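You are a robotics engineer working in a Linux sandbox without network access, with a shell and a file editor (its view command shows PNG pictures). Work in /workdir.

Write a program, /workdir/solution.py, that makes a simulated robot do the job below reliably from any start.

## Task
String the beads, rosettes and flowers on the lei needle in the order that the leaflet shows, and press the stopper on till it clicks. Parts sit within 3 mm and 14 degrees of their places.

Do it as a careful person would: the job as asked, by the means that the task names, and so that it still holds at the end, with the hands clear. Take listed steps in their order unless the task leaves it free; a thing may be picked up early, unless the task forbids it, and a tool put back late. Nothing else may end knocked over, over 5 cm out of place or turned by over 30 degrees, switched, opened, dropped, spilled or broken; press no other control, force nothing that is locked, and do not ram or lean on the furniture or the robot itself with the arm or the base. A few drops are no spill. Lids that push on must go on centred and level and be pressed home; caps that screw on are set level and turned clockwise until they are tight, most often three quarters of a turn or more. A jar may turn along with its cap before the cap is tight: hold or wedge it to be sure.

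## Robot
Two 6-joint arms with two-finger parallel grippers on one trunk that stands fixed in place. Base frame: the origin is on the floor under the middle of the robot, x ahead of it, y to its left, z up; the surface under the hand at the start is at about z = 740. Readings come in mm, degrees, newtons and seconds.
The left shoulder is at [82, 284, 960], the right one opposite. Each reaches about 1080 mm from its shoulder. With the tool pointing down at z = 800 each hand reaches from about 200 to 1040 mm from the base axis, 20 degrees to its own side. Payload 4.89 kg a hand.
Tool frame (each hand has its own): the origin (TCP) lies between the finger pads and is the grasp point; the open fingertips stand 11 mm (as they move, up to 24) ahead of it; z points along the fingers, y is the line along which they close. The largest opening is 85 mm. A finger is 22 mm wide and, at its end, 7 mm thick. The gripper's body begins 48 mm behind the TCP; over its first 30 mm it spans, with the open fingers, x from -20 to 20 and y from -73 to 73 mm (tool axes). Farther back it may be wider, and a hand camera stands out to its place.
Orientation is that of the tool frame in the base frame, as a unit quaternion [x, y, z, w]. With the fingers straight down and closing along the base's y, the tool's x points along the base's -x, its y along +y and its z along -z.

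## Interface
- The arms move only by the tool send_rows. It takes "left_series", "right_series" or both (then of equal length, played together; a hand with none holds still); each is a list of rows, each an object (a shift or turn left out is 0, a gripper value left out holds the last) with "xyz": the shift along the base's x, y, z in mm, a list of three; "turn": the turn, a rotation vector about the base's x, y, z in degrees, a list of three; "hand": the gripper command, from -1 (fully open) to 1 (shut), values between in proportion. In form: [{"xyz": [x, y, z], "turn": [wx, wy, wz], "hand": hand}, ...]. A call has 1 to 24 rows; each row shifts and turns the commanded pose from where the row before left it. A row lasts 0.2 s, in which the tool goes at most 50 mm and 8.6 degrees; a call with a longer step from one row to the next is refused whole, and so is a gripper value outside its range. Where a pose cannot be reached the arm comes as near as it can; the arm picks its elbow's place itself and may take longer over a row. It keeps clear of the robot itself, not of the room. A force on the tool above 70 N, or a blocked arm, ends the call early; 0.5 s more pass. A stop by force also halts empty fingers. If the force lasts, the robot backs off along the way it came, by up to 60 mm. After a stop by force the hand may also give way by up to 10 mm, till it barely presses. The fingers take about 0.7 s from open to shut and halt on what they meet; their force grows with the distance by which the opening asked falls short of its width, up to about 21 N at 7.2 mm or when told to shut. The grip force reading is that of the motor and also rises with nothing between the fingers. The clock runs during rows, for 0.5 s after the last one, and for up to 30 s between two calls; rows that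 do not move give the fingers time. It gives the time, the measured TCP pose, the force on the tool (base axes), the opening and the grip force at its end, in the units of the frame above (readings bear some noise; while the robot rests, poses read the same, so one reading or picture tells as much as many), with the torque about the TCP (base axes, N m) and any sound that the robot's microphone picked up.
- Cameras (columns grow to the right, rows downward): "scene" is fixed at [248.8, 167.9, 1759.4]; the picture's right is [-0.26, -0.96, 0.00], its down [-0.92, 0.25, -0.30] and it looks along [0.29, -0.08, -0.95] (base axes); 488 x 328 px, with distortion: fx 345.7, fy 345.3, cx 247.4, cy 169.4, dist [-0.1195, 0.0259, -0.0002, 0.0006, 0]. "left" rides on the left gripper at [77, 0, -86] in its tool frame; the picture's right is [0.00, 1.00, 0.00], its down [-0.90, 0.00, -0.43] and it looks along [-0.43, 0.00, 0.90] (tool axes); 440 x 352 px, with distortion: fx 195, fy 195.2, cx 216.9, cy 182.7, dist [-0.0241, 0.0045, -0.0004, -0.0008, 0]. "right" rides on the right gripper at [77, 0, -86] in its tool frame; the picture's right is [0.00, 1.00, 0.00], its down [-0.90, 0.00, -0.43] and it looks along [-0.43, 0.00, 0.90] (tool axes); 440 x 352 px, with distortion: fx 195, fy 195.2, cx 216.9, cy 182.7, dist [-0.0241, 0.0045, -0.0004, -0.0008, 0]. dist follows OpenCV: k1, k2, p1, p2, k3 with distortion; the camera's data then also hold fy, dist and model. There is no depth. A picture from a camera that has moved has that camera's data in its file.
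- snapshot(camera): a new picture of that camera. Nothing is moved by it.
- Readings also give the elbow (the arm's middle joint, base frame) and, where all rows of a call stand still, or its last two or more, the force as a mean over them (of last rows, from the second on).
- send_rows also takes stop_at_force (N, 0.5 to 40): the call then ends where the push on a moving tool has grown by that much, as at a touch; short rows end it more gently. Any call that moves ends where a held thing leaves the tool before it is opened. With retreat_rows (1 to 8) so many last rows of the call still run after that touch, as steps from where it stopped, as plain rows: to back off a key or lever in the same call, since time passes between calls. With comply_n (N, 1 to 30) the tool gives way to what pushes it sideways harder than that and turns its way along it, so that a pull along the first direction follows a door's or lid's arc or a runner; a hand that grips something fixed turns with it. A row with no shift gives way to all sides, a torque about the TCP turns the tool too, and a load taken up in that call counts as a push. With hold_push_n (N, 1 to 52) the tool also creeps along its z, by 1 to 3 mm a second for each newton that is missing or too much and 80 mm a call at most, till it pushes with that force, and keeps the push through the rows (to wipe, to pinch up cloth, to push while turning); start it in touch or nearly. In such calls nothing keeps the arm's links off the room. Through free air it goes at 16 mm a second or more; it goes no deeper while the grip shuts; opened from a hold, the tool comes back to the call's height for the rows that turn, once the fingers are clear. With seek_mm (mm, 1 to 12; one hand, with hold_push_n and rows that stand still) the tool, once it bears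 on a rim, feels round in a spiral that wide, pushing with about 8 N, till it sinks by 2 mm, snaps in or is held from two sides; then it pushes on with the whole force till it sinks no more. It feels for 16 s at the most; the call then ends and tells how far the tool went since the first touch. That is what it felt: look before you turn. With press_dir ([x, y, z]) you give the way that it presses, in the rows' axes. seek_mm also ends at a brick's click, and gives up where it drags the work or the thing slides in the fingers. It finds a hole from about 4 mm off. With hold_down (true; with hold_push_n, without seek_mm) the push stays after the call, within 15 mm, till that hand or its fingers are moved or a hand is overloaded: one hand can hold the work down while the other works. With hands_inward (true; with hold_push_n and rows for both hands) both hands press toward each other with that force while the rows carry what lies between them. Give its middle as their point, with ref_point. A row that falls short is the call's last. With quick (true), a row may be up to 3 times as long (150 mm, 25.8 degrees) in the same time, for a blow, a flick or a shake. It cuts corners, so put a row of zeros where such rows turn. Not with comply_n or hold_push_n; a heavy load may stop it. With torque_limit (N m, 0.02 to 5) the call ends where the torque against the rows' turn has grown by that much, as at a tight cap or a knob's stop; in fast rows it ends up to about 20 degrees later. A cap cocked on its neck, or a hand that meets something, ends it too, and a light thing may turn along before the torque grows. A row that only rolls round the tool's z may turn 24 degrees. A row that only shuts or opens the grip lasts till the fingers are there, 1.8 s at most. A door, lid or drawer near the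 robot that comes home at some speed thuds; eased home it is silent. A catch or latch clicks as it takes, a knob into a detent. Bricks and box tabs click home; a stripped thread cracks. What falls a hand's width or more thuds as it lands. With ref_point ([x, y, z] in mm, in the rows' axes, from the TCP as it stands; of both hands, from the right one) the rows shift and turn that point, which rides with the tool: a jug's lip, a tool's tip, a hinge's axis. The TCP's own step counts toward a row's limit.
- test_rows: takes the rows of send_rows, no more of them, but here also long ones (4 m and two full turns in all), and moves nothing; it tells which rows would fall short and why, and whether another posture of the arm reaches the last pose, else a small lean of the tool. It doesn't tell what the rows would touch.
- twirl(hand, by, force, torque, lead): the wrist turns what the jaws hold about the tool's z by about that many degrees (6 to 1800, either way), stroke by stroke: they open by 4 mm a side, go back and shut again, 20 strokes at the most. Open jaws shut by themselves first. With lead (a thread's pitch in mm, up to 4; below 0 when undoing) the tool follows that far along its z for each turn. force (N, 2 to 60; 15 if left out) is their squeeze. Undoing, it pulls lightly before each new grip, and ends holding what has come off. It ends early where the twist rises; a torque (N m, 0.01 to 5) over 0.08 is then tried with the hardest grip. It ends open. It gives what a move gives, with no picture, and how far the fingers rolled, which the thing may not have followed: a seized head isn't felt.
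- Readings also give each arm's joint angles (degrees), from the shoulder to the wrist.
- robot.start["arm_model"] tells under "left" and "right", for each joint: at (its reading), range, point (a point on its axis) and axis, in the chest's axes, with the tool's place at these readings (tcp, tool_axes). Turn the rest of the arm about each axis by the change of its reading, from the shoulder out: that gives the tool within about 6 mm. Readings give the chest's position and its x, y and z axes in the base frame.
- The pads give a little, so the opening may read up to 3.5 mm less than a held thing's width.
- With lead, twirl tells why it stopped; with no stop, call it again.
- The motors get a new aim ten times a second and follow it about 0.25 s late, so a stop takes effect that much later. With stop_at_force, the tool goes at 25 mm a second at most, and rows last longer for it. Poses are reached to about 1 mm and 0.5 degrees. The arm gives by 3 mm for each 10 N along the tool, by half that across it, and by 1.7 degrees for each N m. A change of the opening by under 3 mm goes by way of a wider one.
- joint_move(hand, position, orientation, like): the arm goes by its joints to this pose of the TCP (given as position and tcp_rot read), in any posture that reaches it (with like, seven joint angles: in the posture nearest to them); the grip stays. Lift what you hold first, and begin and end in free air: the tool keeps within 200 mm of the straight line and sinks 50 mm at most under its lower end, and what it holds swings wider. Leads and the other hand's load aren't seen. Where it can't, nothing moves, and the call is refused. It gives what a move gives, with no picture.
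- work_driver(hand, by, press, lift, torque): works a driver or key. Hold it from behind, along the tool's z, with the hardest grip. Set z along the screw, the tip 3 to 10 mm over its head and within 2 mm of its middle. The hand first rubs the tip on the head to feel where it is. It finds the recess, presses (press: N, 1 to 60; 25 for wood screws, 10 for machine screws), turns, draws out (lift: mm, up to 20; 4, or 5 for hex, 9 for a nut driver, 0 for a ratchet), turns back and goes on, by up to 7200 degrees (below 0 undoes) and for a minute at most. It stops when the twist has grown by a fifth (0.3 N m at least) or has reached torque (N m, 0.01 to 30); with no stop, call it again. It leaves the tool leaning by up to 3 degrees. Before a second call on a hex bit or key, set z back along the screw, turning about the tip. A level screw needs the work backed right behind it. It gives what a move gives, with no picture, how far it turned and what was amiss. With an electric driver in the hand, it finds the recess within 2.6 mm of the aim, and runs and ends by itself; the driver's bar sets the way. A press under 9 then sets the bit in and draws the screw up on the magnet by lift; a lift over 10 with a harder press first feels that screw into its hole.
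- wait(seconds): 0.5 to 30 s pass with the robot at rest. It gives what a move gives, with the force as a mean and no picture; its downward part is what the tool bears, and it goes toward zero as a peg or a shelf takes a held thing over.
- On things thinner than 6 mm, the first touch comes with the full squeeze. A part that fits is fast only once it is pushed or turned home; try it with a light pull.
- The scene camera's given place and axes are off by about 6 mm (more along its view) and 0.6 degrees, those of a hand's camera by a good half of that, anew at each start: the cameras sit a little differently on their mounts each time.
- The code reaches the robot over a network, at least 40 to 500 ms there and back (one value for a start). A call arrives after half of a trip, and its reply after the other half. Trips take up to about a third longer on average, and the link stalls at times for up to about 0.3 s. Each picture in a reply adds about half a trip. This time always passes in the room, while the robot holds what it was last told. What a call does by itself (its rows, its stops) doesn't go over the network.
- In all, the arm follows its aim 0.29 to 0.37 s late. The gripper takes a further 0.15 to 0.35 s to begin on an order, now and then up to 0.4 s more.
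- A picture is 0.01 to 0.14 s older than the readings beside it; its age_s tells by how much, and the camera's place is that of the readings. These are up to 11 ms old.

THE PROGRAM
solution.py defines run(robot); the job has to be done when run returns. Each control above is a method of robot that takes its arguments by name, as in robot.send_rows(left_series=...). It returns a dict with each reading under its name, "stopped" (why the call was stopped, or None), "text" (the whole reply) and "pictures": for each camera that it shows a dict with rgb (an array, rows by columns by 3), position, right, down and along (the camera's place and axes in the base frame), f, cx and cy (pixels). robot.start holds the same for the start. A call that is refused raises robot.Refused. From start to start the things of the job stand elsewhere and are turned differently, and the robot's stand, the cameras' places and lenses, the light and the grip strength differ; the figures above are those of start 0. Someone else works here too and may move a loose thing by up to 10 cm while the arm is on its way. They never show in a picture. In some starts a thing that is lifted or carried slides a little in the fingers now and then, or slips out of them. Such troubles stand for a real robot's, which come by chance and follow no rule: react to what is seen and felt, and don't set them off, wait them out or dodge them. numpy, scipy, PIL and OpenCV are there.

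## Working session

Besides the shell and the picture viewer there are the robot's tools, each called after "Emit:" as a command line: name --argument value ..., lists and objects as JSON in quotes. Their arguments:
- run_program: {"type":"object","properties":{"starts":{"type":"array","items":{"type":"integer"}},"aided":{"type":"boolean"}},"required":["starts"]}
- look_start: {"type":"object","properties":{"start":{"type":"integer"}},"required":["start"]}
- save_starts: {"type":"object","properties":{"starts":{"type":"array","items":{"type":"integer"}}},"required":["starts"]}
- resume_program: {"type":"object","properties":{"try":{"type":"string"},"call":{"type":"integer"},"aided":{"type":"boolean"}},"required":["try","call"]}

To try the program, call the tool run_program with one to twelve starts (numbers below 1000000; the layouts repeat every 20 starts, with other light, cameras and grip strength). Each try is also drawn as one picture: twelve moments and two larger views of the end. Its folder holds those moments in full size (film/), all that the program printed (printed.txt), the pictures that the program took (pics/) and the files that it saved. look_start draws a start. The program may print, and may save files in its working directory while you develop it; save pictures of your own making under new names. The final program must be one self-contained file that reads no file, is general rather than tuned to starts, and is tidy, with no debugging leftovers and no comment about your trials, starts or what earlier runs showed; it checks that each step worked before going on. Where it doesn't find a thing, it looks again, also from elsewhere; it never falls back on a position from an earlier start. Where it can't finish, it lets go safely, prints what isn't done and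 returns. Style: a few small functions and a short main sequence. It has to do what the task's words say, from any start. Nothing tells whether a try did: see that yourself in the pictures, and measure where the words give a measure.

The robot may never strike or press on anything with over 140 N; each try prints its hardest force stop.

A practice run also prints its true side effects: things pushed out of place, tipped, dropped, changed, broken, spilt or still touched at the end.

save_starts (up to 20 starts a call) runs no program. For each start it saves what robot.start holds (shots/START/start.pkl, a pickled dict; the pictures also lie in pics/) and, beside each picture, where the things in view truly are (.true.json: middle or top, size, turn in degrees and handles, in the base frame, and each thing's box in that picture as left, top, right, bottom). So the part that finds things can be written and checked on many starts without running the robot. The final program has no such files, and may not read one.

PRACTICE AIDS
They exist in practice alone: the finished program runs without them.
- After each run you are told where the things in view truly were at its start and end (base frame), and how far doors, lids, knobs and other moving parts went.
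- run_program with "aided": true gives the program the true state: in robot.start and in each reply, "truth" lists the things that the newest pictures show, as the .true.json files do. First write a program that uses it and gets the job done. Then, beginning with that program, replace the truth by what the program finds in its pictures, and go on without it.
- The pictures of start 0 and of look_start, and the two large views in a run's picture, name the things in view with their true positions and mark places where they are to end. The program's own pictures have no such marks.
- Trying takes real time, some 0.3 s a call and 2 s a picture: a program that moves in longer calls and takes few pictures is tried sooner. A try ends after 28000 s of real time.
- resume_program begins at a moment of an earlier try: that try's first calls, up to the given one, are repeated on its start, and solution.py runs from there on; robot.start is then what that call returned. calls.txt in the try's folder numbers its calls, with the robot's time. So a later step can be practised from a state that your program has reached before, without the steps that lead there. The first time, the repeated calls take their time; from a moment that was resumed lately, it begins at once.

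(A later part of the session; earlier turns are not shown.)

```bash
cd /workdir && ls && ls runs tmp dev && wc -l dev/*.py solution.py && cat build.sh
```

```text
build.sh
dev
lib0.py
pics
runs
shots
solution.py
start0
tmp
dev:
act.py
base.py
cal.py
collect.py
debug.py
lib.py
see.py

runs:
002_start1
003_start0
004_start0
005_start0
006_start0
007_start0
007_start14
007_start3
007_start7
009_start28
010_start20
010_start22
010_start23
010_start24
010_start25
010_start27
010_start29
010_start31
010_start32
010_start34
010_start36
010_start39
011_start22
012_start21
013_start22
013_start34
013_start36
014_start22
014_start23
014_start27
014_start28
014_start31
014_start32
014_start36
014_start39

tmp:
a.png
a.py
act_v1.py
act_v3.py
b.py
bench20.pkl
bench22.pkl
bench23.pkl
bench24.pkl
bench25.pkl
bench27.pkl
bench28.pkl
bench29.pkl
bench31.pkl
bench32.pkl
bench34.pkl
bench36.pkl
bench39.pkl
calall.py
fitall.py
geo.py
ld.py
leaf.py
m_left0.png
m_left1.png
m_right0.png
m_right1.png
m_scene0.png
m_scene1.png
mo.py
mont.py
mounts.pkl
ndl.py
o.png
o2.png
ortho.py
plan.py
plan2.py
slide.py
v1.py
v2.py
v3.py
v4.py
v5.py
v6.py
yaw.py
   635 dev/act.py
   169 dev/base.py
    70 dev/cal.py
    50 dev/collect.py
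    72 dev/debug.py
   982 dev/lib.py
   178 dev/see.py
  1054 solution.py
  3210 total
#!/bin/sh
cd /workdir; cat dev/base.py dev/see.py > dev/lib.py
[ -f dev/act.py ] && cat dev/act.py >> dev/lib.py
[ "$1" = lib ] || cat dev/lib.py $1 > solution.py
```

```bash
cd /workdir && cat dev/base.py dev/see.py
```

```text
"""Strings a lei strand: beads, rosettes and flowers onto an upright needle, then the stopper.

Lengths are in mm and angles in degrees, in the base frame unless a name says otherwise.
"""
import re
from dataclasses import dataclass, field
from itertools import islice, product

import cv2
import numpy as np
from scipy.optimize import least_squares
from scipy.spatial.transform import Rotation

UP = np.array([0.0, 0.0, 1.0])
CAMERA = np.array([77.0, 0.0, -86.0])  # the hand camera in the tool frame
RANDOM = np.random.default_rng(0)


class Trouble(Exception):
    """A step could not be done."""


# ---------------------------------------------------------------- geometry

def unit(v):
    return v / np.maximum(np.linalg.norm(v, axis=-1, keepdims=True), 1e-9)


def distance(a, b):
    return np.linalg.norm(np.subtract(a, b), axis=-1)


def heading(angle):
    """Level unit vectors at these angles from the base's x."""
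    angle = np.radians(angle)
    return np.stack([np.cos(angle), np.sin(angle), np.zeros_like(angle)], -1)


def wrap(angle, period=360.0):
    return (angle + period / 2) % period - period / 2


def at_height(point, z):
    return np.array([point[0], point[1], z], float)


def about_z(angle):
    return Rotation.from_euler("z", angle, degrees=True)


def attitude(yaw, pitch=0.0):
    """Fingers down with the camera behind them; pitch swings the fingertips forward."""
    return Rotation.from_euler("ZY", [yaw, 180.0 - pitch], degrees=True)


def grid(centre, half_x, half_y, step):
    """A level grid of points; rows run along x and columns along y."""
    x, y = np.meshgrid(np.arange(-half_x, half_x + step / 2, step),
                       np.arange(-half_y, half_y + step / 2, step), indexing="ij")
    return np.stack([x, y, np.zeros_like(x)], -1) + centre


def fingertip(width):
    """How far the fingertips stand ahead of the TCP at this opening."""
    return np.sqrt(57.0 ** 2 - (width / 2 - 5.2) ** 2) - 33.0


# ---------------------------------------------------------------- pictures

class View:
    """A picture with its camera; mount is the correction (shift, turn) in the camera's axes."""

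    def __init__(self, picture, mount=np.zeros(6), width=None, cast=np.zeros(2)):
        self.picture, self.cast, self.maps = picture, cast, {}
        self.matrix = np.array([[picture["f"], 0, picture["cx"] - 0.5],
                                [0, picture["fy"], picture["cy"] - 0.5], [0, 0, 1]])
        self.dist = np.array(picture["dist"], float)
        colour = np.log(picture["rgb"].astype(np.float32) + 12)
        self.light, self.hue = colour.mean(2), colour[..., ::2] - colour[..., 1:2]
        self.unhidden = self.beside_gripper(width)
        self.remount(mount)

    def remount(self, mount):
        axes = Rotation.from_matrix(np.array([self.picture[k] for k in ("right", "down", "along")]).T)
        self.eye = self.picture["position"] + axes.apply(mount[:3])
        self.axes = (axes * Rotation.from_rotvec(mount[3:], degrees=True)).as_matrix()

    def project(self, points):
        local = (points - self.eye) @ self.axes
        x, y = np.moveaxis(local[..., :2] / np.maximum(local[..., 2:], 1e-3), -1, 0)
        k1, k2, p1, p2, k3 = self.dist
        r = np.minimum(x * x + y * y, 3.0)
        gain = 1 + r * (k1 + r * (k2 + r * k3))
        bent = np.stack([x * gain + 2 * p1 * x * y + p2 * (r + 2 * x * x),
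                         y * gain + 2 * p2 * x * y + p1 * (r + 2 * y * y)], -1)
        return bent * np.diag(self.matrix)[:2] + self.matrix[:2, 2]

    def rays(self, pixels):
        flat = cv2.undistortPoints(np.reshape(pixels, (-1, 1, 2)), self.matrix, self.dist)[:, 0]
        return unit(np.c_[flat, np.ones(len(flat))]) @ self.axes.T

    def sample(self, image, points):
        """The image's values where a two-dimensional array of points shows."""
        pixels = np.clip(self.project(points), -9, 999).astype(np.float32)
        return cv2.remap(image, pixels, None, cv2.INTER_LINEAR, borderMode=cv2.BORDER_REPLICATE)

    def beside_gripper(self, width):
        """1 where the picture shows the room, 0 where it may show the gripper."""
        mask = np.zeros(self.light.shape, np.float32)
        mask[3:-3, 3:-3] = 1
        if width is not None:
            gap, tip = width * 0.72 - 9, 203 + (85 - width) * -0.22
            side = np.array([(230, 262), (gap + 55, tip), (gap, tip), (gap, 290), (0, 290), (0, 360), (230, 360)])
            for sign in (1, -1):
                cv2.fillPoly(mask, [np.int32(side * (sign, 1) + (self.matrix[0, 2], 0))], 0)
        return mask


def track_texture(views, centre):
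    """Pairs of views with the pixels at which both show the same spots near the table."""
    ground, maps, pairs = grid(centre, 250, 250, 1.0), [], []
    for view in views:
        grey = view.sample(view.light, ground)
        grey = cv2.GaussianBlur(grey, (0, 0), 1) - cv2.GaussianBlur(grey, (0, 0), 8)
        usable = cv2.erode(np.uint8(view.sample(view.unhidden, ground)), np.ones((21, 21)))
        maps.append((view, np.uint8(128 + 127 * np.tanh(5 * grey)), usable))
    for i, (first, a, usable_a) in enumerate(maps):
        for second, b, usable_b in maps[:i]:
            p = cv2.goodFeaturesToTrack(a, 250, 0.01, 8, mask=usable_a & usable_b, blockSize=7)
            if p is None:
                continue
            q = cv2.calcOpticalFlowPyrLK(a, b, p, None, winSize=(17, 17))[0]
            back = cv2.calcOpticalFlowPyrLK(b, a, q, None, winSize=(17, 17))[0]
            good = (np.linalg.norm(back - p, axis=2) < 0.3) & (np.linalg.norm(q - p, axis=2) < 25)
            if good.sum() >= 10:
                p, q = (ground[0, 0] + np.c_[spots[good][:, ::-1], np.zeros(good.sum())] for spots in (p, q))
                pairs.append((first, second, first.project(p), second.project(q)))
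    return pairs


def calibrate(views, centre):
    """The camera's mount that makes the views agree, and the table's height as they show it."""
    def misses(mount):
        for view in views:
            view.remount(mount)
        out = []
        for a, b, p, q in pairs:
            u, w, base = a.rays(p), b.rays(q), unit(b.eye - a.eye)
            m, n = np.cross(base, u), np.cross(base, w)
            out.append(a.matrix[0, 0] * np.sum(m * w, 1) / np.sqrt(np.sum(m * m + n * n, 1)))
        return np.concatenate(out)

    mount = np.zeros(6)
    for softness in (1.0, 0.15):
        pairs = track_texture(views, centre)
        if len(pairs) < 6:
            raise Trouble("the views show too little to calibrate a hand camera")
        mount = least_squares(misses, mount, loss="cauchy", f_scale=softness).x
    if np.median(np.abs(misses(mount))) > 0.4:
        raise Trouble("a hand camera's views do not agree")
    heights = []
    for a, b, p, q in pairs:
        u, w = a.rays(p), b.rays(q)
        n = np.cross(u, w)
        heights.extend(a.eye[2] + u[:, 2] * np.sum(np.cross(b.eye - a.eye, w) * n, 1) / np.sum(n * n, 1))
    levels = np.arange(-6, 6, 0.1) + centre[2]
    support = [np.sum(np.exp(-((np.array(heights) - z) / 0.7) ** 2)
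                      + np.exp(-((np.array(heights) - z - 10.0) / 0.7) ** 2)) for z in levels]
    return mount, levels[np.argmax(support)]


# ---------------------------------------------------------------- the things of the job

def circle(radius, count=24):
    return radius * heading(np.arange(count) * 360.0 / count)


def rectangle(half_x, half_y):
    corners = np.array([(1, -1, 0), (1, 1, 0), (-1, 1, 0), (-1, -1, 0)]) * (half_x, half_y, 0)
    return np.concatenate([np.linspace(a, b, 12, endpoint=False) for a, b in zip(corners, np.roll(corners, -1, 0))])


def flower_outline():
    half = np.array([(6.2, 6.2, 0), (9, 8.1, 0), (12, 8.6, 0), (15, 7.7, 0), (18, 5.2, 0), (21.5, 0, 0)])
    petal = np.vstack([half * (1, -1, 1), half[-2:0:-1]])
    return np.vstack([about_z(angle).apply(petal) for angle in (0, 90, 180, 270)])


@dataclass(frozen=True, eq=False)
class Kind:
    """What a thing looks like: a plate with an outline, or a round body with a profile."""
    name: str
    hue: tuple  # log(red / green) and log(blue / green), beside the grey boards
    radius: float  # of the patch that has this hue
    height: float
    outline: np.ndarray = None
    profile: np.ndarray = None  # (radius, height) pairs
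    width: float = 0.0  # in the grip
    pale: float = 0.0  # how much being brighter than its ground tells
    bore: bool = True

    @property
    def flat(self):
        return self.outline is not None

    @property
    def extent(self):
        return max(self.width * 0.68, self.radius)


BEAD = np.array([(np.sqrt(81 - z * z), z) for z in np.linspace(-7, 7, 15)])
GLASS = Kind("glass bead", (-0.42, -0.06), 8, 14, profile=BEAD, width=17.2)
PEARL = Kind("pearl bead", (0.05, -0.10), 8, 14, profile=BEAD, width=17.2, pale=0.3)
STOPPER = Kind("stopper", (0.20, -1.15), 8, 20, width=16.2, bore=False,
               profile=np.array([(8, -10), (8, 2.5), (7.1, 6.3), (5.1, 10)]))
ROSETTE = Kind("rosette", (0.07, 0.70), 7, 6, circle(7.4), width=41.2)
PURPLE = Kind("purple flower", (0.45, 0.49), 17, 5, flower_outline(), width=32.6)
BLUE = Kind("blue flower", (-0.32, 0.17), 17, 5, flower_outline(), width=32.6)
PINK = Kind("pink flower", (0.52, 0.15), 17, 5, flower_outline(), width=32.6)
PEG = Kind("peg", (0.16, -0.28), 6, 6)
BRASS = Kind("collar", (0.15, -0.55), 7, 0)
DISC = Kind("needle stand", (-0.39, -0.09), 42, 10, circle(42, 72), pale=0.5, bore=False)
MAT = Kind("mat", (-0.48, -0.27), 60, 0, rectangle(125, 60), bore=False)
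FELT = Kind("board", (0.0, 0.0), 120, 0, rectangle(122, 124), bore=False)
PAPER = Kind("leaflet", (-0.05, 0.05), 30, 0, rectangle(155, 210), bore=False)


@dataclass(eq=False)
class Thing:
    kind: Kind
    centre: np.ndarray
    turn: Rotation = field(default_factory=Rotation.identity)
    score: float = 0.0

    @property
    def axis(self):
        return self.turn.apply(UP)

    @property
    def yaw(self):
        x, y, _ = self.turn.apply((1, 0, 0))
        return np.degrees(np.arctan2(y, x))


def likeness(view, kind):
    """A picture that is the brighter, the more a pixel looks like this kind of thing."""
    if kind not in view.maps:
        hue = np.array(kind.hue)
        eased = np.eye(2) - np.outer(unit(hue), hue) / (0.25 + np.linalg.norm(hue))  # gloss and shade dull a hue
        unlike = np.linalg.norm((view.hue - view.cast - hue) @ eased, axis=2)
        view.maps = {kind: np.float32(kind.pale * view.light - unlike)}
    return view.maps[kind]


def median_over(views, ground, picture_of):
    """The median of what the views show at these points; NaN where none shows them."""
    stack = np.array([picture_of(view) for view in views])
    stack[np.array([view.sample(view.unhidden, ground) < 0.99 for view in views])] = np.nan
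    stack.sort(axis=0)
    middle = np.maximum(np.isfinite(stack).sum(0) - 1, 0) // 2
    return np.take_along_axis(stack, middle[None], 0)[0]


def spots(views, kind, ground):
    """Places on the ground grid where a patch of this kind's hue and size stands out, best first."""
    step = ground[1, 0, 0] - ground[0, 0, 0]
    size, margin = kind.radius / step, 0.8 * min(kind.radius, 11) / step

    def on_ring(picture, radius):
        smooth = cv2.GaussianBlur(picture, (0, 0), 0.4 * margin)
        return np.array([np.roll(smooth, shift, (0, 1)) for shift in np.int32(np.round(circle(radius, 8)[:, :2]))])

    def standing_out(view):
        like, hue = view.sample(likeness(view, kind), ground), view.sample(view.hue, ground)
        lead = on_ring(like, size - margin).mean(0) - np.sort(on_ring(like, size + margin), 0)[-3:].mean(0)
        off = np.linalg.norm(on_ring(hue, size - margin).mean(0) - np.float32(view.cast + kind.hue), axis=2)
        return lead * np.exp(-(off / (0.1 + 0.3 * np.linalg.norm(kind.hue))) ** 2)

    score = np.nan_to_num(median_over(views, ground, standing_out))
    peaks = (score >= cv2.dilate(score, np.ones((int(3 * size) | 1,) * 2))) & (score > 0.01)
    return [Thing(kind, ground[i, j].copy(), score=score[i, j])
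            for i, j in sorted(np.argwhere(peaks), key=lambda at: -score[tuple(at)])]


def silhouette(kind, centres, turns, eye):
    """Points, outward normals and weights along the edge seen from the eye, for many poses."""
    axes, centres = turns[:, None, :, 2], centres[:, None]
    if kind.flat:
        side = np.roll(kind.outline, -1, 0) - kind.outline
        points = centres + (kind.outline + side / 2) @ turns.transpose(0, 2, 1)
        normals = unit(np.cross(side, UP)) @ turns.transpose(0, 2, 1)
        near = np.sign(np.sum(normals * (eye - points), 2, keepdims=True))
        return points - near * axes * kind.height / 2, normals, np.linalg.norm(side, axis=1)[None]
    sight = unit(centres.mean((0, 1)) - eye)
    across = unit(np.cross(sight, (0, 1, 0.01)))
    ways = circle(1.0, 20)[:, :2] @ np.array([across, np.cross(sight, across)])
    along = np.sum(ways * axes, 2, keepdims=True)
    radius, height = kind.profile.T
    outermost = np.argmax(radius * np.sqrt(np.maximum(1 - along ** 2, 0)) + height * along, 2)[..., None]
    corners = centres + radius[outermost] * unit(ways - along * axes) + height[outermost] * axes
    side = np.roll(corners, -1, 1) - corners
    normals = np.tile(unit(ways + np.roll(ways, -1, 0)), (2, 1))
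    weights = np.tile(np.linalg.norm(np.cross(side, sight), axis=2), 2)
    return np.concatenate([corners + 0.25 * side, corners + 0.75 * side], 1), normals, weights


def contrast(view, picture, inner, outer, soft):
    step = view.sample(picture, inner) - view.sample(picture, outer)
    return step / (np.abs(step) + soft)


def agreement(view, kind, centres, turns, reach):
    """How well each pose explains the view: by its edge, its dark bore and a rosette's blue loops."""
    points, normals, weights = silhouette(kind, centres, turns, view.eye)
    edge = contrast(view, likeness(view, kind), points - reach * normals, points + reach * normals, 0.08)
    score = np.sum(edge * weights, 1) / np.sum(weights, 1)
    place = lambda local: centres[:, None] + local @ turns.transpose(0, 2, 1)
    if kind.bore:
        facing = np.sum(turns[:, :, 2] * unit(view.eye - centres), 1)
        mouth = np.sign(facing)[:, None, None] * turns[:, None, :, 2] * (kind.height / 2 - 0.5)
        dark = contrast(view, view.light, place(circle(4.0, 10)) + mouth, place(circle(1.3, 10)) + mouth, 0.25)
        score += 0.6 * np.clip(2 * np.abs(facing) - 0.4, 0, 1) * (dark.mean(1) - 0.15)
    if kind is ROSETTE:
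        loop = np.array([(17, 3.8, 0), (22, 3.5, 0), (26, 0, 0), (22, -3.5, 0), (17, -3.8, 0)])
        loops = np.vstack([about_z(angle).apply(loop) for angle in (-36, 0, 36, 144, 180, 216)])
        score += contrast(view, likeness(view, kind), place(loops), place(about_z(90).apply(loops)), 0.2).mean(1)
    return score


def fit(views, guess, shift, turn, finest=0.7):
    """The pose that best explains the views, sought within about this shift and turn of the guess."""
    centres, turns = guess.centre[None], Rotation.concatenate([guess.turn])
    for scale in 0.72 ** np.arange(15):
        parents = RANDOM.integers(len(centres), size=500 if scale > 0.5 else 200)
        noise = RANDOM.normal(size=(2, len(parents), 3)) * scale * 0.6
        centres = centres[parents] + noise[0] * shift
        turns = Rotation.from_rotvec(noise[1] * turn, degrees=True) * turns[parents]
        reach = np.clip(0.7 * scale * np.max(shift), finest, 0.5 * guess.kind.radius)
        scores = np.array([agreement(view, guess.kind, centres, turns.as_matrix(), reach) for view in views])
        best = np.argsort(-scores.sum(0))[:len(parents) // 10]
        centres, turns = centres[best], turns[best]
    return Thing(guess.kind, centres[0], turns[0], scores[:, best[0]])


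def is_still_there(view, thing, within):
    again = fit([view], thing, (within, within, 0), (0, 0, 0))
    return again.score[0] > 0.25 and distance(again.centre, thing.centre) < within
```

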